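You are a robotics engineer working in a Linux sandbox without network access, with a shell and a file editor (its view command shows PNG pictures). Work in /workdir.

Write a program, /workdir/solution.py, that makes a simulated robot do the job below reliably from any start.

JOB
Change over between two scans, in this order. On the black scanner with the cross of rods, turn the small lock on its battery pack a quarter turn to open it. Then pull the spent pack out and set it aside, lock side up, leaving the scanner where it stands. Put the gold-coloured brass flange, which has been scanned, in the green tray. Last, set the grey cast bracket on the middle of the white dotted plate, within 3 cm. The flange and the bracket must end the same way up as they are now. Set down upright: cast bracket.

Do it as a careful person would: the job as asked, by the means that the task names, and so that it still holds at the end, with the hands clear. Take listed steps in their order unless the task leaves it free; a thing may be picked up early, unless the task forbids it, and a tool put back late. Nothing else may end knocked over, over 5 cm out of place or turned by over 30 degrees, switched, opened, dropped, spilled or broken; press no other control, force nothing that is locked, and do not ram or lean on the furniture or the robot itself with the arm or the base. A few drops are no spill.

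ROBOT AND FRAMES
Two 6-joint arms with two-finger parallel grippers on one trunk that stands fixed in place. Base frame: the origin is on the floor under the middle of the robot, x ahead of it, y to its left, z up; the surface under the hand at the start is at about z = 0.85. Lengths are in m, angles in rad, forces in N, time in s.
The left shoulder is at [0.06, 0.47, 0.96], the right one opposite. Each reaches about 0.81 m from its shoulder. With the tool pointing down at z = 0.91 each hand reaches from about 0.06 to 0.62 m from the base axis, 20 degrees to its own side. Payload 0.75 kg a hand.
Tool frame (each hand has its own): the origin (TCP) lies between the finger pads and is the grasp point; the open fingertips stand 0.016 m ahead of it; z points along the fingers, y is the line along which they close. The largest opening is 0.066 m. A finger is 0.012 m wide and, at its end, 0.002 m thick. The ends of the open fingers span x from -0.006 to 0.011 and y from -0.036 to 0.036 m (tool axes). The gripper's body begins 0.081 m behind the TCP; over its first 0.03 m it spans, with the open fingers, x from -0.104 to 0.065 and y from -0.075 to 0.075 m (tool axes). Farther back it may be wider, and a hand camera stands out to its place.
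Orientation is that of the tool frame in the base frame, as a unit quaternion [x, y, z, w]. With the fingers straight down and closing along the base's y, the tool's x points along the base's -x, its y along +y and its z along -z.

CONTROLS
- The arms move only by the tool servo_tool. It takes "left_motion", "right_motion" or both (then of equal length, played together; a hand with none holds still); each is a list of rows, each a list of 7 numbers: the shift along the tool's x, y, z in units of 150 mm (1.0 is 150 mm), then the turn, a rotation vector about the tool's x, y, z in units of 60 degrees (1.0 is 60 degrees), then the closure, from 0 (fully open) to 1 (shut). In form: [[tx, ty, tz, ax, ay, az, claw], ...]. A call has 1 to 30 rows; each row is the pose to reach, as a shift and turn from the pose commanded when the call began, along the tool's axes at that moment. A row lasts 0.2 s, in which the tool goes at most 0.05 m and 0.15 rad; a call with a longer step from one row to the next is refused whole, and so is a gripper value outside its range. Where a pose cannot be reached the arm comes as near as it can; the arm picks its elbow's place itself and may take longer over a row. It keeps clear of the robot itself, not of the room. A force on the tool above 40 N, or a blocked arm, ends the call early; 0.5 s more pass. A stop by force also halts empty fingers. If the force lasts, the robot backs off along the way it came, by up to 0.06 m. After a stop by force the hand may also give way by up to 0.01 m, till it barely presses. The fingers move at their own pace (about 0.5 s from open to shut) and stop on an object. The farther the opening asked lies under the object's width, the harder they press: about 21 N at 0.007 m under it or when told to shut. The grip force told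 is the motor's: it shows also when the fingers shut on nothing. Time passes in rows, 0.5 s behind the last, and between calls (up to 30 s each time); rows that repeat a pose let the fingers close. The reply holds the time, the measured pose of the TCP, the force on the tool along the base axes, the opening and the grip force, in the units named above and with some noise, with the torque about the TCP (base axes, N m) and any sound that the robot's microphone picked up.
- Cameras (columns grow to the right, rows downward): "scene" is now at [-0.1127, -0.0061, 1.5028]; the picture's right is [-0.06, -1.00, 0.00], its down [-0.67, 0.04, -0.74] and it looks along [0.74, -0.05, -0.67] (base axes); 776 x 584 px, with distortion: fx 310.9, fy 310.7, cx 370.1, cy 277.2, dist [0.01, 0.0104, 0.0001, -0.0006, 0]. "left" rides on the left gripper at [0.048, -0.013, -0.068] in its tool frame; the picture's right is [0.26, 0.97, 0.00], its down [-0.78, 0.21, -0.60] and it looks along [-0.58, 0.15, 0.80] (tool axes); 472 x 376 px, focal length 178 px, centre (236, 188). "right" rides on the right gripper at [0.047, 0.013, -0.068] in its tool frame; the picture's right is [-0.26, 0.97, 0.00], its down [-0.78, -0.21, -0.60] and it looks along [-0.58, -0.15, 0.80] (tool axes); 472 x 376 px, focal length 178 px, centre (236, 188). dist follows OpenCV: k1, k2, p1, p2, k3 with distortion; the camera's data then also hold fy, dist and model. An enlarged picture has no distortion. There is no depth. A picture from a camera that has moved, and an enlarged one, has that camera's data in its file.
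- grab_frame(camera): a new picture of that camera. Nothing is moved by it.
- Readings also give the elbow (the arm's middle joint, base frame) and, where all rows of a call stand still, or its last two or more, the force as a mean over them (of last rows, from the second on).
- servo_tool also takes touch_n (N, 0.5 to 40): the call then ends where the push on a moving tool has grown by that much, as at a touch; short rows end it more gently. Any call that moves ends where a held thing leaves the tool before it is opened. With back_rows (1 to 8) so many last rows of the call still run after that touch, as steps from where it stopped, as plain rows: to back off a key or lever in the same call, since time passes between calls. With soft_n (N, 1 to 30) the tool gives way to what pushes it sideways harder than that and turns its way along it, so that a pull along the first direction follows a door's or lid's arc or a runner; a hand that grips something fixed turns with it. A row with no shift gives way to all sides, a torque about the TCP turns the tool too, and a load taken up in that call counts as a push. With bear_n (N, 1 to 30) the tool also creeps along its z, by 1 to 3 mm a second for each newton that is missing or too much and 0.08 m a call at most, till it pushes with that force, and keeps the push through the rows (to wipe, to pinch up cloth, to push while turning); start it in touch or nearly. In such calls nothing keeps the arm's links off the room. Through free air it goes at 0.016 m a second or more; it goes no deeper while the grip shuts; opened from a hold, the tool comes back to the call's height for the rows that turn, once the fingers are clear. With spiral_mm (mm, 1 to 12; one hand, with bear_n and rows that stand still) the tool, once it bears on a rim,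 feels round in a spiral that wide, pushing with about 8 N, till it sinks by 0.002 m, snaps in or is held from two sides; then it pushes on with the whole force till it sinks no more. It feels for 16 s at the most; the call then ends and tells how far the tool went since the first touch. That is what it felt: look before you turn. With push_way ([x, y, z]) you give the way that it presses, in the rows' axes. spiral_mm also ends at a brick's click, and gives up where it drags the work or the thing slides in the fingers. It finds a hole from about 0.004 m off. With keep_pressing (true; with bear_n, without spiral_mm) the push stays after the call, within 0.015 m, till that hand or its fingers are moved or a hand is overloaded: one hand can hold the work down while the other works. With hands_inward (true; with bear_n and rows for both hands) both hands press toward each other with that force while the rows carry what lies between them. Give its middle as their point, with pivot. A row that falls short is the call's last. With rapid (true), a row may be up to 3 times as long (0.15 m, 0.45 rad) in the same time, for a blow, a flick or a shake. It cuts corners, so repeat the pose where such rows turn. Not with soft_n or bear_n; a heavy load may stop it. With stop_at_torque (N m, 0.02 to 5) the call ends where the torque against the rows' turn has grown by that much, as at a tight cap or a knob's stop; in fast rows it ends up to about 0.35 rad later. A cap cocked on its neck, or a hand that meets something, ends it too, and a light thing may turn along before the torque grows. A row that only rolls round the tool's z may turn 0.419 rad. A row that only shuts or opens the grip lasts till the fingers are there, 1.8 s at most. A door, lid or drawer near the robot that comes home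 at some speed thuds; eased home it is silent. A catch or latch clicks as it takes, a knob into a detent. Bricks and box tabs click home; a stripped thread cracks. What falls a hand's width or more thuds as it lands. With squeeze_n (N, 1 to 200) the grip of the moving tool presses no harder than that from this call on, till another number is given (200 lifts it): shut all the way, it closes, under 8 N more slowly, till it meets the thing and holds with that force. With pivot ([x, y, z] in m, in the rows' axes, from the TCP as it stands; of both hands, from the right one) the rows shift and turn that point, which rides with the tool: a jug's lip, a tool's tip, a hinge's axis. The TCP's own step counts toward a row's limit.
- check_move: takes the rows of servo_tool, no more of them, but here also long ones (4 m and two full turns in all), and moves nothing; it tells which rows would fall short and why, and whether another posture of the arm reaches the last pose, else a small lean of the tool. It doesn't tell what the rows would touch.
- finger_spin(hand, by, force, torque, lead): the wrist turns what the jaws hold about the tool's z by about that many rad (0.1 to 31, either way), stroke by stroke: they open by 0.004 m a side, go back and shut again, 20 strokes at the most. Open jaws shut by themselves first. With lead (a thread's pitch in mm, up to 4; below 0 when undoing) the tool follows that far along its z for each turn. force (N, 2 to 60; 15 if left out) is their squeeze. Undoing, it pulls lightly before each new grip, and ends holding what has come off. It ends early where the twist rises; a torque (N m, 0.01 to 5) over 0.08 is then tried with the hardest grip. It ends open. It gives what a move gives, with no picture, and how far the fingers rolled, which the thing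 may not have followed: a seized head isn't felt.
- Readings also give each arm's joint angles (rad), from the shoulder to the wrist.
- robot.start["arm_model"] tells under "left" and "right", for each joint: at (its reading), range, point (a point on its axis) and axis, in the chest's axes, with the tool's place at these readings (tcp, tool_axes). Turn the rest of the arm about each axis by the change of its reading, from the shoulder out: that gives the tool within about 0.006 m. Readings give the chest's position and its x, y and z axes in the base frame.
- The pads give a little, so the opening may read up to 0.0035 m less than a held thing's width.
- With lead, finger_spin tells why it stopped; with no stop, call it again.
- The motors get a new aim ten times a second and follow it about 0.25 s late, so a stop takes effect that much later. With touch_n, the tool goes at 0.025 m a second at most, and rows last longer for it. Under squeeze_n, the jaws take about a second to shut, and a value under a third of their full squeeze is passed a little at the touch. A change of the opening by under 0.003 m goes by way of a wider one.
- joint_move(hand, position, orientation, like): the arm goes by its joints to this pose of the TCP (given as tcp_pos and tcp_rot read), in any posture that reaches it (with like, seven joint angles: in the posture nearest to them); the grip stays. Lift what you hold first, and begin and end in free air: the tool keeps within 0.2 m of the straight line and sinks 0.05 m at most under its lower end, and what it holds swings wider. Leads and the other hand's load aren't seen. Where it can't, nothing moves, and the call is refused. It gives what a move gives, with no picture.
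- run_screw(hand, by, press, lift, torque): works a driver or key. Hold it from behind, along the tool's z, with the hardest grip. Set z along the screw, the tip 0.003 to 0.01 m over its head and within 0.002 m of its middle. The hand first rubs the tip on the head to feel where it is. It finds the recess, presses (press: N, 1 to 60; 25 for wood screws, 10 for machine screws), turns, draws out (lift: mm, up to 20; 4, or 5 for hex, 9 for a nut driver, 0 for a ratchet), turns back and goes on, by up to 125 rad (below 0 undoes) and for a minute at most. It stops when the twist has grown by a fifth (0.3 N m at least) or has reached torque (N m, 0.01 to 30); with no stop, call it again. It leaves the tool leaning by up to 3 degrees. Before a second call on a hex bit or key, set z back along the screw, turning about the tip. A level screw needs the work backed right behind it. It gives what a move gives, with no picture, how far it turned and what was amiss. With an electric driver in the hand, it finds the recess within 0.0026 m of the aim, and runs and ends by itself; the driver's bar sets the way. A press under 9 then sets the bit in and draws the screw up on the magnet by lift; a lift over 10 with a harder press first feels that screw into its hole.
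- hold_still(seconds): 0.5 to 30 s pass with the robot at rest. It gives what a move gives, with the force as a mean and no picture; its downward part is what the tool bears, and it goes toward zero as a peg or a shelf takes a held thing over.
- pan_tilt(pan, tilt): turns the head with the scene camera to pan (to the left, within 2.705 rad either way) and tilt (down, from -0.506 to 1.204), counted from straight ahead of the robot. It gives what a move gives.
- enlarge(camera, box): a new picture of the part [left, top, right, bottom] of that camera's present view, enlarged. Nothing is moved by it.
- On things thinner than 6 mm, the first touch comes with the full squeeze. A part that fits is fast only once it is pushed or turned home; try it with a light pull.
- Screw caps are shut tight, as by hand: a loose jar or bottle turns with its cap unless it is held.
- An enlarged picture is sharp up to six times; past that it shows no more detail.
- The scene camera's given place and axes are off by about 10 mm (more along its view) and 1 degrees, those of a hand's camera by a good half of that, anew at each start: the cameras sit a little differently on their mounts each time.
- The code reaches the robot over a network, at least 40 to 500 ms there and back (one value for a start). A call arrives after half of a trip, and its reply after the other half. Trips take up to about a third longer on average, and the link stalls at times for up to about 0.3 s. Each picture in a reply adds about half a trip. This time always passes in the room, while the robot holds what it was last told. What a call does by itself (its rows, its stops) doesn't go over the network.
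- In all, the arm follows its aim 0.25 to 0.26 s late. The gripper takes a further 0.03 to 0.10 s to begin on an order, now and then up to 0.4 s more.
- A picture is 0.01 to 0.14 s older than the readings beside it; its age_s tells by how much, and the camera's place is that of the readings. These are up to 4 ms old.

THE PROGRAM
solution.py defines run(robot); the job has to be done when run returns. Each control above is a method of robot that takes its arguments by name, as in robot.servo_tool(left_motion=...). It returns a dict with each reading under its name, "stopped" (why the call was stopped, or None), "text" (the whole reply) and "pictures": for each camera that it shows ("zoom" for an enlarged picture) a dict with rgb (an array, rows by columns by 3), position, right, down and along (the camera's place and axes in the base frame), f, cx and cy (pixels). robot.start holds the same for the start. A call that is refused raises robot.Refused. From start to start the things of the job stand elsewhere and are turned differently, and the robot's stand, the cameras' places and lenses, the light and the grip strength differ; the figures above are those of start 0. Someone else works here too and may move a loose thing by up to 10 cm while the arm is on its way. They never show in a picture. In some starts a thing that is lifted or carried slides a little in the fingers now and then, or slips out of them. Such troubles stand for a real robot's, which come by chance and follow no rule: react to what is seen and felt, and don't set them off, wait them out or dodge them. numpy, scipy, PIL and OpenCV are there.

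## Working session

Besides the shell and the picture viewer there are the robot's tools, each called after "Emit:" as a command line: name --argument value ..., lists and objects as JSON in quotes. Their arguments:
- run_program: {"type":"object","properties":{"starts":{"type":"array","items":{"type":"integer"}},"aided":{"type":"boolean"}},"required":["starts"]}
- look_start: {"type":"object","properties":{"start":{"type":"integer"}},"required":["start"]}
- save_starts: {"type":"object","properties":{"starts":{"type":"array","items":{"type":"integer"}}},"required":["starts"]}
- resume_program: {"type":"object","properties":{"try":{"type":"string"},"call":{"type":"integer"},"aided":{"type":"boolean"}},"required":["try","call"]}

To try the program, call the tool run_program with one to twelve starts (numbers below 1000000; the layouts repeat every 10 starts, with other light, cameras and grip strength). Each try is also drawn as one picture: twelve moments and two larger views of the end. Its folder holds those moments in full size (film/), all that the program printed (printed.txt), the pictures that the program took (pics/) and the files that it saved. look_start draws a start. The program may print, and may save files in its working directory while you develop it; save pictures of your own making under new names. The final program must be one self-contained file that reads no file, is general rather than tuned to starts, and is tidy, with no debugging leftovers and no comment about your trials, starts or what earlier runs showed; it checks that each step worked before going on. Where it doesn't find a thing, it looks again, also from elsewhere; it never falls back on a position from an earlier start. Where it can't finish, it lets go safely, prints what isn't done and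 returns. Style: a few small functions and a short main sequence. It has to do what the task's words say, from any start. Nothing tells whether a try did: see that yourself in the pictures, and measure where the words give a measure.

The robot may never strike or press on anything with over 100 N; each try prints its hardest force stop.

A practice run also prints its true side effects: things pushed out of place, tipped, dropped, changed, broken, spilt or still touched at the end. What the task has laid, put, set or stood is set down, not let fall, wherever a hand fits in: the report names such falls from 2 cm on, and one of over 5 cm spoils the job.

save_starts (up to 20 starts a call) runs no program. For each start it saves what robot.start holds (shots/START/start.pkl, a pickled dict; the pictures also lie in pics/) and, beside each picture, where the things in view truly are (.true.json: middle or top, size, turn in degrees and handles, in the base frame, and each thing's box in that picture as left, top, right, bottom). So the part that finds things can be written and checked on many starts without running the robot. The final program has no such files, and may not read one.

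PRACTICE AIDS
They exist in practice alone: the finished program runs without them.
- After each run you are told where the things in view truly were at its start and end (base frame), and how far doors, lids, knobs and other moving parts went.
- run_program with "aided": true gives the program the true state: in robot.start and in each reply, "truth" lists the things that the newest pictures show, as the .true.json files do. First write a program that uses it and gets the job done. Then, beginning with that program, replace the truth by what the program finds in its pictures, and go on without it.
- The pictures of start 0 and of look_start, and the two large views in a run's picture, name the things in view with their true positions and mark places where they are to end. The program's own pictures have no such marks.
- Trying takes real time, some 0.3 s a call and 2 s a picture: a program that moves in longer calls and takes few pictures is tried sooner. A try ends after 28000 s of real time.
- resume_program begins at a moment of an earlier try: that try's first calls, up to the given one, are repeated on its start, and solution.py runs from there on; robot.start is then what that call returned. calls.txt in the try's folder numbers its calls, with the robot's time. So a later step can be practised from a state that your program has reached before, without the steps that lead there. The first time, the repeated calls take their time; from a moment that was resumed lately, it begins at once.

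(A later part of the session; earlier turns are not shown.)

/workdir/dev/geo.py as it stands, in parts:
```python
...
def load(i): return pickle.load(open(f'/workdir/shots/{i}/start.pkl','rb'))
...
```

View /workdir/pics/m.png

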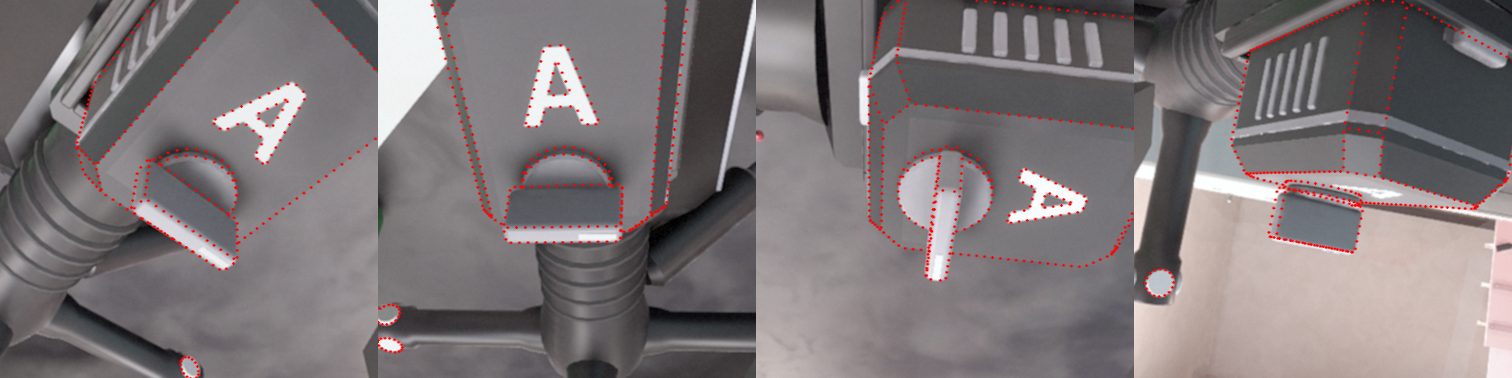

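```bash
cd /workdir && mv dev/grp.py dev/gripfit.py; rm -rf dev/__pycache__; ls; ls dev src runs; cat src/a_head.py src/b_shape.py src/c_models.py
```

```text
dev
pics
runs
shots
solution.py
src
start0
dev:
ba1.pkl
ba1.py
ba2.py
brk.py
calib.py
fing.py
fing2.py
fing3.py
flg.py
geo.py
grid.py
gripfit.py
lib0.py
mont.py
scale.py
scn.py
t1.py
t2.py
t3.py
t4.py
t5.py
v1.py
v2.py
v3.py

runs:
002_start1
003_start0
003_start2
004_start0
004_start1
005_start2
006_start3
007_start21
007_start22
007_start23
007_start25
007_start26
007_start27
007_start28
007_start29
008_start4
008_start9
009_start31
009_start36
009_start39

src:
a_head.py
b_shape.py
c_models.py
d_vision.py
"""Change-over between two scans: unlock and remove the scanner's battery pack,
put the brass flange in the green tray, set the cast bracket on the dotted plate.

Things are found by fitting edge models to pictures: roughly with the head camera,
then exactly with a hand camera that is first calibrated on its own fingers.
"""
import itertools
from collections import namedtuple

import cv2
import numpy as np
from scipy import ndimage
from scipy.spatial import ConvexHull
from scipy.spatial.transform import Rotation as Rot

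MM, DEG = 0.001, np.pi / 180
UP = np.array([0.0, 0.0, 1.0])
BENCH = 0.85


class Failed(Exception):
    """A step that cannot be finished."""


class Pose(namedtuple("Pose", "pos rot")):
    """A place and an orientation."""

    def at(self, points):
        return self.pos + self.rot.apply(points)

    def local(self, points):
        return self.rot.inv().apply(points - self.pos)

    def shifted(self, by):
        return Pose(self.pos + by, self.rot)

    @property
    def yaw(self):
        x = self.rot.apply([1, 0, 0])
        return np.arctan2(x[1], x[0])


def turn(angle):
    return Rot.from_rotvec(angle * UP)


def wrap(angle):
    return (angle + np.pi) % (2 * np.pi) - np.pi


def length(vector):
    return np.linalg.norm(vector, axis=-1)


# ---------------------------------------------------------------- edge models (in mm)

class Shape:
    """Points along the edges of convex solids and of flat marks (bright on their left)."""

    def __init__(self, solids=(), marks=(), spacing=3.0):
        edges, self.hulls = [], []
        for corners in solids:
            hull = ConvexHull(corners)
            self.hulls.append(hull.equations * [1, 1, 1, MM])
            for face, others in enumerate(hull.neighbors):
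                for k, other in enumerate(others):
                    n1, n2 = hull.equations[[face, other], :3]
                    if other > face and n1 @ n2 < 0.9999:
                        edges.append((*hull.points[np.delete(hull.simplices[face], k)], n1, n2, False))
        for line, normal in marks:
            line = np.array(line, float)
            edges += [(a, b, normal, normal, True) for a, b in zip(line, line[1:])]
        samples = []
        for a, b, *rest in edges:
            count = max(1, int(length(b - a) / spacing + 0.37))
            samples += [((a + (b - a) * (k + 0.5) / count) * MM, (b - a) / length(b - a), *rest) for k in range(count)]
        self.points, self.ways, self.n1, self.n2, self.marked = map(np.array, zip(*samples))

    def seen_from(self, eye):
        """Indices of the points that show as an edge from this place (own frame)."""
        sight = eye - self.points
        sight /= length(sight)[:, None]
        f1, f2 = (self.n1 * sight).sum(1), (self.n2 * sight).sum(1)
        crease = (self.n1 * self.n2).sum(1) < 0.8
        seen = np.where(self.marked, f1 > 0.25, (f1 * f2 < 0) | (crease & (f1 > 0)))
        start = self.points + 2 * MM * sight
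        for planes in self.hulls:
            rate = sight @ planes[:, :3].T + 1e-12
            reach = -(start @ planes[:, :3].T + planes[:, 3] + 0.2 * MM) / rate
            seen &= np.where(rate < 0, reach, 0).max(1).clip(0) > np.where(rate > 0, reach, 9).min(1)
        return np.flatnonzero(seen)


def box(xs, ys, zs):
    return np.array(list(itertools.product(xs, ys, zs)), float)


def ring(centre, radius, normal=UP, count=12):
    """A closed polygon, anticlockwise about the normal."""
    u = np.cross(normal, [0.6, 0.48, 0.64])
    angles = np.linspace(0, 2 * np.pi, count + 1)[:, None]
    return centre + radius * (np.cos(angles) * u + np.sin(angles) * np.cross(normal, u)) / length(u)


def disc(start, end, radius, count=24):
    axis = np.subtract(end, start) / length(np.subtract(end, start))
    return np.vstack([ring(centre, radius, axis, count)[1:] for centre in (start, end)])


def hole(centre, radius, count=8):
    return ring(centre, radius, UP, count)[::-1], UP


def octagon(half, y0, y1, z):
    return [(side * x, y, z) for side in (1, -1) for x, y in ((half - 4, y0), (half, y0 + 4), (half, y1 - 4), (half - 4, y1))]


def fingers(gap):
    """The fingers' outline as the hand camera sees it (tool frame)."""
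    lines = ([(7.3, 0, 16), (-2.4, 0, 16), (-15.5, 3.6, -20)], [(13.3, 15.4, -14), (7.3, 2.3, 16)], [(-0.4, 2.3, -6), (-9.1, 4.8, -30)])
    return Shape(marks=[([(x, side * (gap / 2 / MM + y), z) for x, y, z in line][::-side], np.array([0.6, 0, -0.8]))
                        for side in (1, -1) for line in lines], spacing=1.5)


# Scanner and pack: origin on the pack's top under the lock, y toward the letter, away from the rods.
PACK_TOP, PACK_MIDDLE = 0.137, np.array([0, 0.011, 0])
LETTER_MIDDLE = np.array([0, 0.0175, 0])
HUB = np.array([0, -103.0, -44.4])
LETTER = [([(x, 12.05 + y, 0) for x, y in line], UP) for line in (
    [(6.07, 0), (1.54, 12.45), (-1.54, 12.45), (-6.07, 0), (-3.48, 0), (-2.38, 3.18), (2.38, 3.18), (3.48, 0), (6.07, 0)],
    [(1.78, 5.14), (-1.78, 5.14), (0, 10.53), (1.78, 5.14)])]
DOTS = [(ring(HUB + 79 * rod + 8.4 * face, 5.1, face, 8), face) for rod in np.array([(1, 0, 0), (-1, 0, 0), UP])
        for face in np.array([(0, 1, 0), (0, -1, 0), np.cross(rod, (0, 1, 0)), np.cross((0, 1, 0), rod)], float)]
SCANNER = Shape(marks=LETTER + DOTS, spacing=2)
PACK = Shape(marks=LETTER, spacing=1)
WING = Shape([box((-9.8, 9.8), (-1.8, 1.8), (1.8, 12))], spacing=1)

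# The other things: origin under their middle.
FLANGE = Shape([disc((0, 0, 0), (0, 0, 9.5), 40, 32), disc((0, 0, 9.5), (0, 0, 40), 20)],
               [hole((0, 0, 40), 13, 16)] + [hole(turn(k * 60 * DEG).apply([30, 0, 9.5]), 3.5) for k in range(6)])
PLATE_TOP = 0.016
PLATE = Shape([box((-64.8, 64.8), (-49.5, 49.5), (2, 16))],
              [hole((-51.2 + 13 * i, -27.2 + 13.4 * j, 16), 2.7, 4) for i in range(9) for j in range(6)], spacing=4)
BRACKET = Shape([box((-44.3, 44.3), (-29.4, 29.4), (0.5, 9.6)), box((35.5, 44.3), (-29.4, 29.4), (0.5, 63.3)),
                 [(x, y, z) for y in (-4.1, 4.1) for x, z in ((-35.8, 9.6), (35.5, 9.6), (35.5, 58.1))],
                 disc((-30.8, -18.5, 9.6), (-30.8, -18.5, 16.8), 8.4), disc((35.5, 18.6, 42.5), (26, 18.6, 42.5), 8.3)])
```

```bash
cd /workdir && cat src/d_vision.py; cat dev/lib0.py
```

```text
# ---------------------------------------------------------------- pictures

class View:
    """A picture without distortion, with its camera's place."""

    def __init__(self, picture, mount=None):
        self.rgb, self.f = picture["rgb"], picture["f"]
        self.centre = np.array([picture["cx"], picture["cy"]]) - 0.5
        self.size = np.array(self.rgb.shape[1::-1])
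        axes = np.array([picture["right"], picture["down"], picture["along"]])
        self.camera = Pose(np.array(picture["position"]), Rot.from_matrix(axes.T))
        if mount:
            self.camera = Pose(self.camera.at(mount.pos), self.camera.rot * mount.rot)
        self.grey = np.sqrt(self.rgb.mean(2, dtype=np.float32) / 255)
        self.slope = [ndimage.gaussian_filter(self.grey, 1.0, order=order) for order in ((0, 1), (1, 0))]

    def project(self, points):
        local = (points - self.camera.pos) @ self.camera.rot.as_matrix()
        return local[..., :2] / local[..., 2:].clip(1e-3) * self.f + self.centre

    def on_level(self, pixels, z):
        """Where the lines of sight through these pixels meet a level plane."""
        flat = (np.reshape(pixels, (-1, 2)) - self.centre) / self.f
        rays = self.camera.rot.apply(np.c_[flat, np.ones(len(flat))])
        return self.camera.pos + rays * (z - self.camera.pos[2]) / np.minimum(rays[:, 2:], -1e-6)

    def inside(self, pixels):
        return ((pixels > 2) & (pixels < self.size - 3)).all(-1)

    def outline(self, shape, pose):
        """The shape's visible edge points, their pixels and the unit vectors across the edges."""
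        index = shape.seen_from(pose.local(self.camera.pos))
        pixels = self.project(pose.at(shape.points[index]))
        way = self.project(pose.at(shape.points[index] + 1e-4 * shape.ways[index])) - pixels
        return index, pixels, way[:, ::-1] * [1, -1] / (length(way)[:, None] + 1e-9)

    def edge_maps(self, slack):
        """For 16 directions, signed and unsigned: how well an edge shows within slack pixels."""
        gx, gy = self.slope
        size = np.hypot(gx, gy) + 1e-6
        kernel = np.ones((2 * slack + 1,) * 2, np.uint8)
        maps = [cv2.dilate(size / (size + 0.008) * ((gx * np.cos(a) + gy * np.sin(a)) / size).clip(0) ** 8, kernel)
                for a in np.arange(16, dtype=np.float32) * np.pi / 8]
        return np.array(maps + [np.maximum(maps[k], maps[k - 8]) for k in range(16)])

    def nearest_edges(self, pixels, across, marked, reach):
        """How far across each model edge the picture's edge lies, and how clear it is (0 to 1)."""
        steps = np.arange(-reach - 1, reach + 1.01, 0.5)
        where = (pixels[:, None] + steps[:, None] * across[:, None]).T[::-1]
        gx, gy = (ndimage.map_coordinates(g, where, order=1).T for g in self.slope)
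        rise = gx * across[:, :1] + gy * across[:, 1:]
        rise = np.where(marked[:, None], rise, abs(rise))
        rise *= rise ** 2 / (gx ** 2 + gy ** 2 + 1e-12)
        left, mid, right = rise[:, :-4], rise[:, 2:-2], rise[:, 4:]
        clear = np.where((mid >= rise[:, 1:-3]) & (mid >= rise[:, 3:-1]), mid.clip(0), 0)
        clear /= clear + np.where(marked, 0.02, 0.008)[:, None]
        best = np.arange(len(pixels)), (clear * np.exp(-0.5 * (steps[2:-2] / reach) ** 2)).argmax(1)
        between = (right - left) / (2 * (2 * mid - left - right).clip(1e-6))
        return steps[2:-2][best[1]] + between[best].clip(-0.5, 0.5), clear[best]


def search(shape, view, spots, rots, slack, anchor=(0, 0, 0), keep=4):
    """The likeliest poses that put the shape's anchor point on one of the spots."""
    maps, found = view.edge_maps(slack), []
    tiles = np.unique(np.floor(spots[:, :2] / (0.15 * length(spots[0] - view.camera.pos))), axis=0, return_inverse=True)[1].ravel()
    for tile, rot in itertools.product(range(tiles.max() + 1), rots):
        places = spots[tiles == tile] - rot.apply(anchor)
        index, _, across = view.outline(shape, Pose(places.mean(0), rot))
        if len(index):
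            layer = np.round(np.arctan2(across[:, 1], across[:, 0]) * 8 / np.pi).astype(int) % 16 + 16 * ~shape.marked[index]
            pixels = view.project(places[:, None] + rot.apply(shape.points[index]))
            u, v = np.round(pixels).clip(0, view.size - 1).astype(int).transpose(2, 0, 1)
            scores = (maps[layer, v, u] * view.inside(pixels)).mean(1)
            found.append((scores.max(), Pose(places[scores.argmax()], rot)))
    best = []
    for _, pose in sorted(found, key=lambda item: -item[0]):
        if all(length(pose.pos - p.pos) > 0.008 or (pose.rot * p.rot.inv()).magnitude() > 0.3 for p in best):
            best.append(pose)
        if len(best) == keep:
            break
    return best


def refine(shape, views, guess, doubt, reaches=(5, 4, 3, 2, 2, 2)):
    """Fits the pose to the edges; doubt is the guess's spread (x, y, z, then turns). Gives (match, pose)."""
    def moved(x):
        return Pose(guess.pos + x[:3] * doubt[:3], Rot.from_rotvec(x[3:] * doubt[3:]) * guess.rot)

    doubt, x, match = np.array(doubt), np.zeros(6), 0.0
    for reach in reaches:
        poses, rows = [moved(x + step) for step in np.vstack([np.zeros(6), 0.01 * np.eye(6)])], []
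        for view in views:
            index, pixels, across = view.outline(shape, poses[0])
            use = view.inside(pixels)
            if use.any():
                index, pixels, across = index[use], pixels[use], across[use]
                rates = [((view.project(p.at(shape.points[index])) - pixels) * across).sum(1) / 0.01 for p in poses[1:]]
                rows.append(np.column_stack([*rates, *view.nearest_edges(pixels, across, shape.marked[index], reach)]))
        if sum(map(len, rows)) < 8:
            return 0.0, guess
        rates, off, clear = np.split(np.vstack(rows), [6, 7], axis=1)
        step = np.zeros((6, 1))
        for scale in (reach, reach / 2, reach / 3):
            weighted = rates * clear ** 2 / (1 + ((off - rates @ step) / scale) ** 2)
            step = np.linalg.solve(weighted.T @ rates + 2 * np.eye(6), weighted.T @ off - 2 * x[:, None])
        x += step.ravel()
        match = np.mean(clear * np.exp(-0.5 * ((off - rates @ step) / 1.2) ** 2))
    return match, moved(x)

import numpy as np, cv2, pickle
from scipy.spatial.transform import Rotation as Rot
np.set_printoptions(precision=4, suppress=True, linewidth=160)
def proj(p, X):
    d = np.array(X)-p['position']
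    z = d@p['along']
    return np.stack([p['cx']+p['f']*(d@p['right'])/z, p['cy']+p['f']*(d@p['down'])/z],-1)
DOWN = Rot.from_quat([0,1,0,0])
def tool(az=0., tilt=0., roll=0.):
    return Rot.from_euler('z', az, degrees=True)*Rot.from_euler('y', -tilt, degrees=True)*DOWN*Rot.from_euler('z', roll, degrees=True)
class Arm:
    def __init__(s, robot, side):
        s.r, s.side = robot, side
        s.last = robot.start
        s.p, s.R = s.pose()
        s.claw = 0.
    def pose(s):
        return np.array(s.last[s.side+'_tcp_pos']), Rot.from_quat(s.last[s.side+'_tcp_rot'])
    def rows(s, poses):
        return [[*(s.R.inv().apply(p-s.p)/0.15), *((s.R.inv()*R).as_rotvec()/np.radians(60)), s.claw] for p,R in poses]
    def play(s, poses, **kw):
        for i in range(0,len(poses),30):
            ch = poses[i:i+30]
            s.last = s.r.servo_tool(**{s.side+'_motion': np.array(s.rows(ch)).tolist()}, **kw)
            if s.last['stopped']:
                print('STOPPED', s.last['stopped'], '|', s.last['text'][:400].replace('\n',' | '))
                s.p, s.R = s.pose()
                return False
            s.p, s.R = ch[-1]
        return True
    def go(s, p=None, R=None, claw=None, step=0.04, astep=0.14, hold=0, **kw):
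        p = s.p if p is None else np.array(p, float); R = s.R if R is None else R
        if claw is not None: s.claw = claw
        rv = (s.R.inv()*R).as_rotvec()
        n = max(1, int(np.ceil(max(np.linalg.norm(p-s.p)/step, np.linalg.norm(rv)/astep))))
        poses = [(s.p+(p-s.p)*k/n, s.R*Rot.from_rotvec(rv*k/n)) for k in range(1,n+1)] + [(p,R)]*hold
        ok = s.play(poses, **kw)
        s.report()
        return ok
    def report(s, tag=''):
        p,R = s.pose(); L=s.last
        print(tag, s.side, 't',L['t'],'cmd',s.p,'err mm',(p-s.p)*1000,'rot deg',np.degrees((R*s.R.inv()).as_rotvec()).round(1),'F',L[s.side+'_wrist_force'],'T',L[s.side+'_ft_torque'],'gap',L[s.side+'_finger_gap'],L[s.side+'_gripper_force'],'q',L[s.side+'_joint angles'])
def zoom(robot, cam, pic, X, k=6):
    cx, cy = proj(pic, X); H,W = pic['rgb'].shape[:2]
    w,h = W/k/2, H/k/2
    cx = np.clip(cx,w,W-w); cy=np.clip(cy,h,H-h)
    return robot.enlarge(camera=cam, box=[int(cx-w), int(cy-h), int(cx+w), int(cy+h)])['pictures']['zoom']
def truth(r, name):
    for t in r['truth']:
        if t['name']==name: return t
SH = {'left':np.array([0.06,0.47,0.96]), 'right':np.array([0.06,-0.47,0.96])}
def cyl(side,r,az,z):
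    return np.array([SH[side][0]+r*np.cos(np.radians(az)), SH[side][1]+r*np.sin(np.radians(az)), z])
def leave_home(a, az1=-50):
    d = a.p-SH['left']; az = np.degrees(np.arctan2(d[1],d[0]))
    a.go(cyl('left',0.14,az,1.11), tool(az*0.0))
    a.play([(cyl('left',0.14,t,1.11), tool(min(0,t))) for t in np.linspace(az,az1,16)[1:]])
    a.report()
def settle(a, p, R, n=3, tol=0.001):
    for i in range(n):
        e = p-a.pose()[0]
        if np.linalg.norm(e)<tol: break
        a.go(a.p+e, R, hold=1)
U,F,HAND=0.306,0.300,0.200
C90=Rot.from_euler('y',90,degrees=True)
def ik(side,pos,rot):
    w=pos-rot.apply([0,0,HAND])-SH[side]; d=min(np.linalg.norm(w),U+F-1e-5)
    az=np.arctan2(w[1],w[0]); bend=np.pi-np.arccos((U*U+F*F-d*d)/(2*U*F))
    lift=np.arctan2(w[2],np.hypot(w[0],w[1]))+np.arccos((U*U+d*d-F*F)/(2*U*d))
    fore=Rot.from_euler('ZY',[az,bend-lift])
    return np.r_[az,-lift,bend,(fore.inv()*rot*C90.inv()).as_euler('XYX')]
def fk(side,q):
    up=Rot.from_euler('ZY',q[:2]); fore=up*Rot.from_euler('y',q[2]); rot=fore*Rot.from_euler('XYX',q[3:])*C90
    return SH[side]+up.apply([U,0,0])+fore.apply([F,0,0])+rot.apply([0,0,HAND]),rot
```

```bash
cd /workdir && cat dev/calib.py; cat dev/gripfit.py; cat dev/mont.py; cat dev/t5.py
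```

```text
import sys,pickle,glob,json
exec(''.join(open('/workdir/src/'+f).read() for f in ('a_head.py','b_shape.py','c_models.py','d_vision.py')))
np.set_printoptions(precision=4, suppress=True, linewidth=160)
def loadpic(f):
    p=json.load(open(f.replace('.png','.json'))); p['rgb']=cv2.imread(f)[:,:,::-1].copy(); return p
def draw(view,items,k=1.0,crop=None,gamma=0.7):
    a=(255*(view.rgb[:,:,::-1]/255.)**gamma).astype(np.uint8); o=np.zeros(2)
    if crop is not None:
        c,h=crop; o=np.clip(np.round(c-h),0,view.size-2*h).astype(int); a=a[o[1]:o[1]+2*h,o[0]:o[0]+2*h]
    a=cv2.resize(a,None,fx=k,fy=k,interpolation=cv2.INTER_CUBIC if k>=1 else cv2.INTER_AREA)
    for (sh,pose),col in zip(items,itertools.cycle([(0,0,255),(0,255,0),(255,0,255),(255,255,0),(0,255,255)])):
        i,px,ac=view.outline(sh,pose)
        for u in px:
            u=(u-o+0.5)*k-0.5
            if abs(u).max()<1e4: cv2.circle(a,(int(u[0]*16),int(u[1]*16)),12,col,-1,cv2.LINE_AA,4)
    return a
def sheet(ims,cols,out='/workdir/pics/m.png'):
    H=max(a.shape[0] for a in ims);W=max(a.shape[1] for a in ims)
    ims=[cv2.copyMakeBorder(a,0,H-a.shape[0],0,W-a.shape[1],0) for a in ims]
    while len(ims)%cols: ims.append(ims[0]*0)
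    cv2.imwrite(out,np.vstack([np.hstack(ims[i:i+cols]) for i in range(0,len(ims),cols)]))
def joint(make,q0,qs,groups,doubt,reaches=(4,3,3,2,2,2),x0=None):
    """groups: (list of (view,arg), pose0). make(q,arg)->Shape"""
    q0=np.array(q0,float); qs=np.array(qs,float); n=len(q0); G=len(groups); doubt=np.array(doubt); x=np.zeros(n+6*G)
    if x0 is not None: x[n:]=np.ravel(x0)
    def mv(p,e): return Pose(p.pos+e[:3]*doubt[:3],Rot.from_rotvec(e[3:]*doubt[3:])*p.rot)
    for reach in reaches:
        J=[];O=[];C=[]; q=q0+x[:n]*qs; cache={}
        for g,(vs,p0) in enumerate(groups):
            e=x[n+6*g:n+6*g+6]; P=mv(p0,e)
            for v,arg in vs:
                if arg not in cache:
                    sh=make(q,arg); D=[]
                    from scipy.spatial import cKDTree
                    for k in range(n):
                        s2=make(q+1e-3*np.eye(n)[k],arg); j=cKDTree(s2.points).query(sh.points)[1]; d=(s2.points[j]-sh.points); d[length(d)>2e-5]=0; D.append(d/1e-3*qs[k])
                    cache[arg]=sh,D
                sh,D=cache[arg]
                i,px,ac=v.outline(sh,P); u=v.inside(px); i,px,ac=i[u],px[u],ac[u]
                if not len(i): continue
                o,c=v.nearest_edges(px,ac,sh.marked[i],reach); j=np.zeros((len(i),len(x)))
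                for k in range(n): j[:,k]=((v.project(P.at(sh.points[i]+1e-3*D[k][i]))-px)*ac).sum(1)/1e-3
                for k in range(6): j[:,n+6*g+k]=((v.project(mv(p0,e+0.01*np.eye(6)[k]).at(sh.points[i]))-px)*ac).sum(1)/0.01
                J.append(j);O.append(o);C.append(c)
        J=np.vstack(J);O=np.concatenate(O);C=np.concatenate(C); s=np.zeros(len(x))
        for sc in (reach,reach/2,reach/3):
            w=C**2/(1+((O-J@s)/sc)**2); s=np.linalg.solve((J.T*w)@J+2*np.eye(len(x)),(J.T*w)@O-2*x)
        x+=s
    print('match',np.mean(C*np.exp(-0.5*((O-J@s)/1.2)**2)),'med',np.median(abs(O-J@s)))
    E=x[n:].reshape(-1,6)
    return q0+x[:n]*qs,[mv(p0,e) for (_,p0),e in zip(groups,E)],E
from calib import *
DOWN = Rot.from_quat([0,1,0,0])
def tool(az=0., tilt=0., roll=0.):
    return Rot.from_euler('z', az, degrees=True)*Rot.from_euler('y', -tilt, degrees=True)*DOWN*Rot.from_euler('z', roll, degrees=True)
cam=Rot.from_matrix(np.array([[-0.26,0.97,0],[-0.78,-0.21,-0.6],[-0.58,-0.15,0.8]]).T)
def make(q,arg=None):
    rx0,rx1,ry,rz0,rz1,c,cd,cx,cy,cz,dx,dz,da,dw,dt,mx0,mx1,my,mz=q
    D=Rot.from_euler('y',da*DEG).apply(box((-dw,dw),(-21,21),(-dt,dt)))+[dx,0,dz]
    return Shape([box((rx0,rx1),(-ry,ry),(rz0,rz1)),cam.apply(box((-c,c),(-c,c),(-cd,cd)))+[cx,cy,cz],D,box((mx0,mx1),(-my,my),(rz1,mz))]+
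       [[(x,s*(33+y),z) for x,y,z in ((7.3,0,16),(-2.4,0,16),(7.3,2.3,16),(-2.4,2.3,16),(-25,6,-50),(21,6,-50),(-25,30,-50),(21,30,-50))] for s in(1,-1)],spacing=4)
q0=[-35,35,75,-81,-100,9,9,54,15,-77,-85,-110,30,21,12,-20,20,25,-140]
P='../runs/005_start2/pics/';sh=make(q0); g=np.arange(-30,30,3)*MM; doubt=[10*MM]*3+[3*DEG]*3;G=[]
for n,roll in (('005',0),('007',60),('010',120),('012',170)):
    V=View(loadpic(P+n+'_zoom.png')); c=np.array([0.4,0,1.155])
    cand=search(sh,V,np.array([c+(x,y,0) for x in g for y in g]),[tool(70,80,roll)],4)
    m,p=max((refine(sh,[V],p,doubt) for p in cand),key=lambda t:t[0]); G.append(([(V,0)],p)); print(m,p.pos-c)
q,P,E=joint(make,q0,[6,6,2,2,6,2,2,4,4,4,8,8,10,3,3,8,8,8,8],G,doubt,(10,9,8,7,6,5,4,4,3,3,3)); print(q.round(1))
sh=make(q); sheet([draw(vs[0][0],[(sh,p)],0.95,(vs[0][0].project(p.at([-0.02,0,-0.06])),205),0.55) for (vs,_),p in zip(G,P)],4)
import cv2,sys,glob,numpy as np
# usage: mont.py out cols width files...
out,cols,w=sys.argv[1],int(sys.argv[2]),int(sys.argv[3])
fs=sys.argv[4:]
ims=[]
for f in fs:
    a=cv2.imread(f); h=int(w*0.78)
    s=min(w/a.shape[1],h/a.shape[0]); a=cv2.resize(a,None,fx=s,fy=s,interpolation=cv2.INTER_AREA if s<1 else cv2.INTER_CUBIC)
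    c=np.zeros((h,w,3),np.uint8); c[:a.shape[0],:a.shape[1]]=a[:h,:w]
    import os
    g=float(os.environ.get('G',1))
    if g!=1: c=(255*(c/255.)**g).astype(np.uint8)
    cv2.putText(c,'/'.join(f.split('/')[-3::2])[:-4],(3,14),0,0.45,(0,255,255),1)
    ims.append(c)
while len(ims)%cols: ims.append(np.zeros_like(ims[0]))
cv2.imwrite(out,np.vstack([np.hstack(ims[i:i+cols]) for i in range(0,len(ims),cols)]))
def run(robot):
    a = Arm(robot,'left'); a.report=lambda *k:None
    b = Arm(robot,'right'); b.report=lambda *k:None
    leave_home(a); out=[]
    for h,az in ((a,-50),(b,10)):
        h.go(cyl(h.side,0.33,az,1.2),tool(az,75),hold=1)
        for claw in (0,0.6):
            h.go(claw=claw,hold=4)
            r=robot.grab_frame(camera=h.side); pic=r['pictures'][h.side]; p,R=h.pose()
            z=zoom(robot,h.side,pic,p+R.apply([0,0,0.01]),2.2)
            out.append(dict(side=h.side,p=p,R=R.as_quat(),gap=h.last[h.side+'_finger_gap'],wide=pic,zoom=z))
    pickle.dump(out,open('data.pkl','wb')); print(r.keys())
```

```bash
cd /workdir/dev && python3 gripfit.py
```

```text
0.3126660644611404 [-0.0009 -0.0224  0.0005]
0.28052792898532847 [-0.0002 -0.0188 -0.001 ]
0.3898852936933016 [ 0.0021 -0.0138 -0.0038]
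0.29294841519036696 [-0.0023 -0.0158 -0.0052]
match 0.3840919722519829 med 0.980048381894739
[ -30.3   32.1   75.   -76.   -95.5    7.6    8.2   51.3   13.   -76.2  -82.6 -110.    24.7   21.7   12.6  -24.1   17.9   25.4 -132.5]
```

View /workdir/start0/pics/000_scene.png

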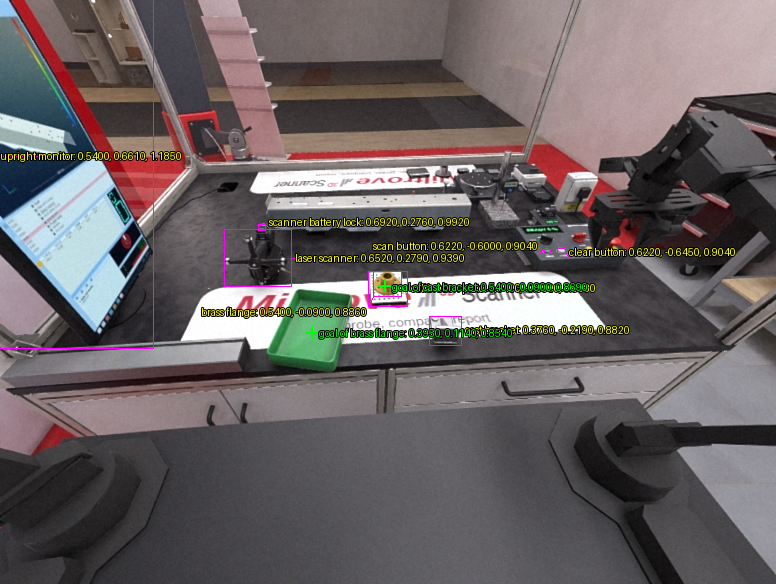

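View /workdir/pics/m.png

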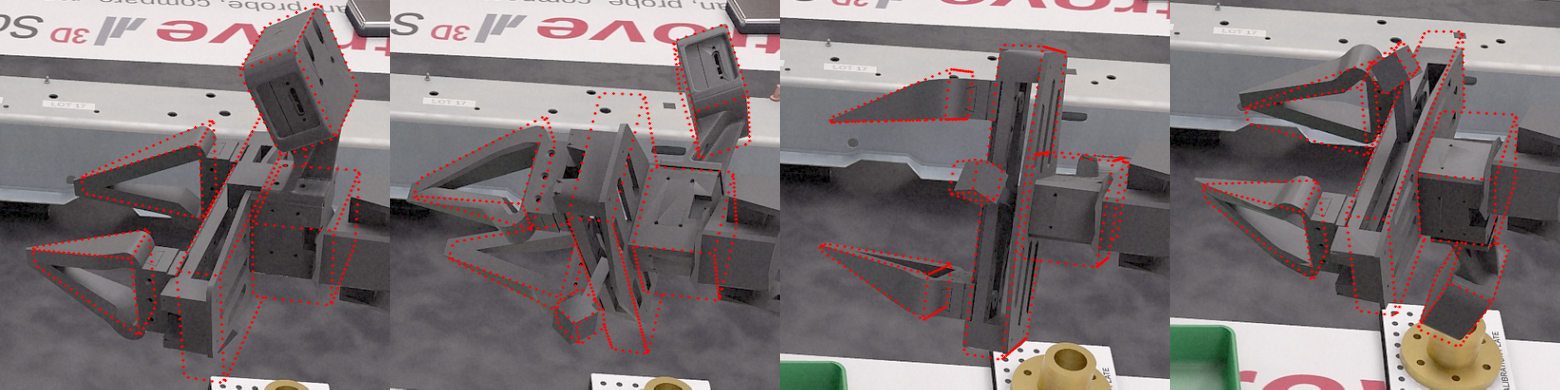

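```bash
cd /workdir && ls runs/006_start3/pics runs/006_start3; python3 -c "
import pickle
d=pickle.load(open('runs/007_start21/data.pkl','rb'))
for t in d['truth']: print(t)
"; cat dev/t3.py | head -60
```

```text
runs/006_start3:
calls.txt
film
film.png
pics
printed.txt
solution.py

runs/006_start3/pics:
000_left.json
000_left.png
000_right.json
000_right.png
000_scene.json
000_scene.png
010_left.json
010_left.png
011_zoom.json
011_zoom.png
017_left.json
017_left.png
018_zoom.json
018_zoom.png
021_left.json
021_left.png
022_zoom.json
022_zoom.png
028_left.json
028_left.png
029_zoom.json
029_zoom.png
035_left.json
035_left.png
036_zoom.json
036_zoom.png
scanner battery lock
laser scanner
brass flange
pass tray
cast bracket
calibration plate
upright monitor
scan button
def run(robot):
    b = Arm(robot,'right')
    b.go(cyl('right',0.22,0,1.15), tool(0))
    robot.pan_tilt(pan=0.1,tilt=0.7)
    r = robot.grab_frame(camera='scene'); sc=r['pictures']['scene']
    T={t['name']:t for t in r['truth']}
    out={'scene':sc,'truth':T}
    out['wide_l']=zoom(robot,'scene',sc,[0.62,0.28,0.94],2.5)
    out['wide_r']=zoom(robot,'scene',sc,[0.45,-0.1,0.87],2)
    out['scanner']=zoom(robot,'scene',sc,T['laser scanner']['centre'],6)
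    out['bracket']=zoom(robot,'scene',sc,T['cast bracket']['centre'],6)
    out['flange']=zoom(robot,'scene',sc,T['brass flange']['centre'],6)
    pickle.dump(out,open('data.pkl','wb'))
    print(T.get('battery pack'))
```

```bash
cd /workdir && P=runs/006_start3/pics; G=0.7 python3 dev/mont.py pics/m.png 3 520 $P/010_left.png $P/021_left.png $P/035_left.png $P/011_zoom.png $P/022_zoom.png $P/036_zoom.png; cat runs/006_start3/solution.py | sed -n '/^def run/,$p'; python3 -c "
import pickle
d=pickle.load(open('runs/007_start21/data.pkl','rb'))
for t in d['truth'].values(): print(t)
"
```

```text
def run(robot):
    a = Arm(robot,'left')
    L = np.array(truth(robot.start,'scanner battery lock')['centre']); yaw = truth(robot.start,'laser scanner')['yaw']
    leave_home(a)
    a.go(L+[-0.15,-0.05,0.10], tool(-15,20))
    def snap():
        r = robot.grab_frame(camera='left'); pic=r['pictures']['left']
        zoom(robot,'left',pic,L,3)
    for az,tilt,off in ((-15,20,(0,0,0.06)),(-15,20,(0,0,0.025)),(-60,25,(0,0,0.04)),(40,25,(0,0,0.04)),(-15,55,(-0.04,0.01,0.01))):
        p = L+off; R=tool(az,tilt)
        a.go(p+[0,0,0.01],R,hold=1); a.go(p,R,hold=1); settle(a,p,R,2)
        snap()
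    R=tool(-15,30); p=L+[-0.03,0,0.07]
    a.go(p,R,hold=2)
    for ax in (2,1,0):
        print('axis',ax)
        for d in (2,4,6,9,12,15,12,9,6,3,0,-3,-6,-9,-12,-15,-9,-3,0):
            q=p.copy(); q[ax]+=d/1000
            a.play([(q,R)]*2); m=a.pose()[0]
            print(d, ((m-p)*1000).round(1), a.last['left_wrist_force'])
{'name': 'scanner battery lock', 'centre': [0.604, 0.372, 0.992], 'handles': [[0.604, 0.372, 0.994]], 'moves': 'turns', 'axis': [0.0, 0.0, 1.0], 'pivot': [0.604, 0.372, 0.987], 'now': 0.0, 'shut_open': [0.0, 90.0]}
{'name': 'laser scanner', 'centre': [0.6, 0.332, 0.939], 'size': [0.174, 0.159, 0.179], 'yaw': -6.0, 'tilt': 0, 'foot_top_z': [0.85, 1.029]}
{'name': 'brass flange', 'centre': [0.54, -0.09, 0.886], 'size': [0.08, 0.08, 0.04], 'yaw': 0.0, 'tilt': 0, 'foot_top_z': [0.866, 0.906]}
{'name': 'pass tray', 'top': [0.383, 0.128, 0.854], 'size': [0.2, 0.14], 'yaw': 9.0}
{'name': 'cast bracket', 'centre': [0.33, -0.141, 0.882], 'size': [0.09, 0.06, 0.065], 'yaw': -63.0, 'tilt': 0, 'foot_top_z': [0.85, 0.915]}
{'name': 'calibration plate', 'centre': [0.54, -0.09, 0.858], 'size': [0.13, 0.1, 0.016], 'yaw': 0.0, 'tilt': 0, 'foot_top_z': [0.85, 0.866]}
{'name': 'upright monitor', 'centre': [0.54, 0.661, 1.185], 'size': [0.37, 0.168, 0.671], 'yaw': 0.0, 'tilt': 0, 'foot_top_z': [0.85, 1.521]}
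{'name': 'scan button', 'centre': [0.622, -0.6, 0.904], 'handles': [[0.622, -0.6, 0.908]], 'moves': 'slides', 'axis': [0.0, 0.0, -1.0], 'now': -0.0, 'shut_open': [0.0, 0.003]}
```

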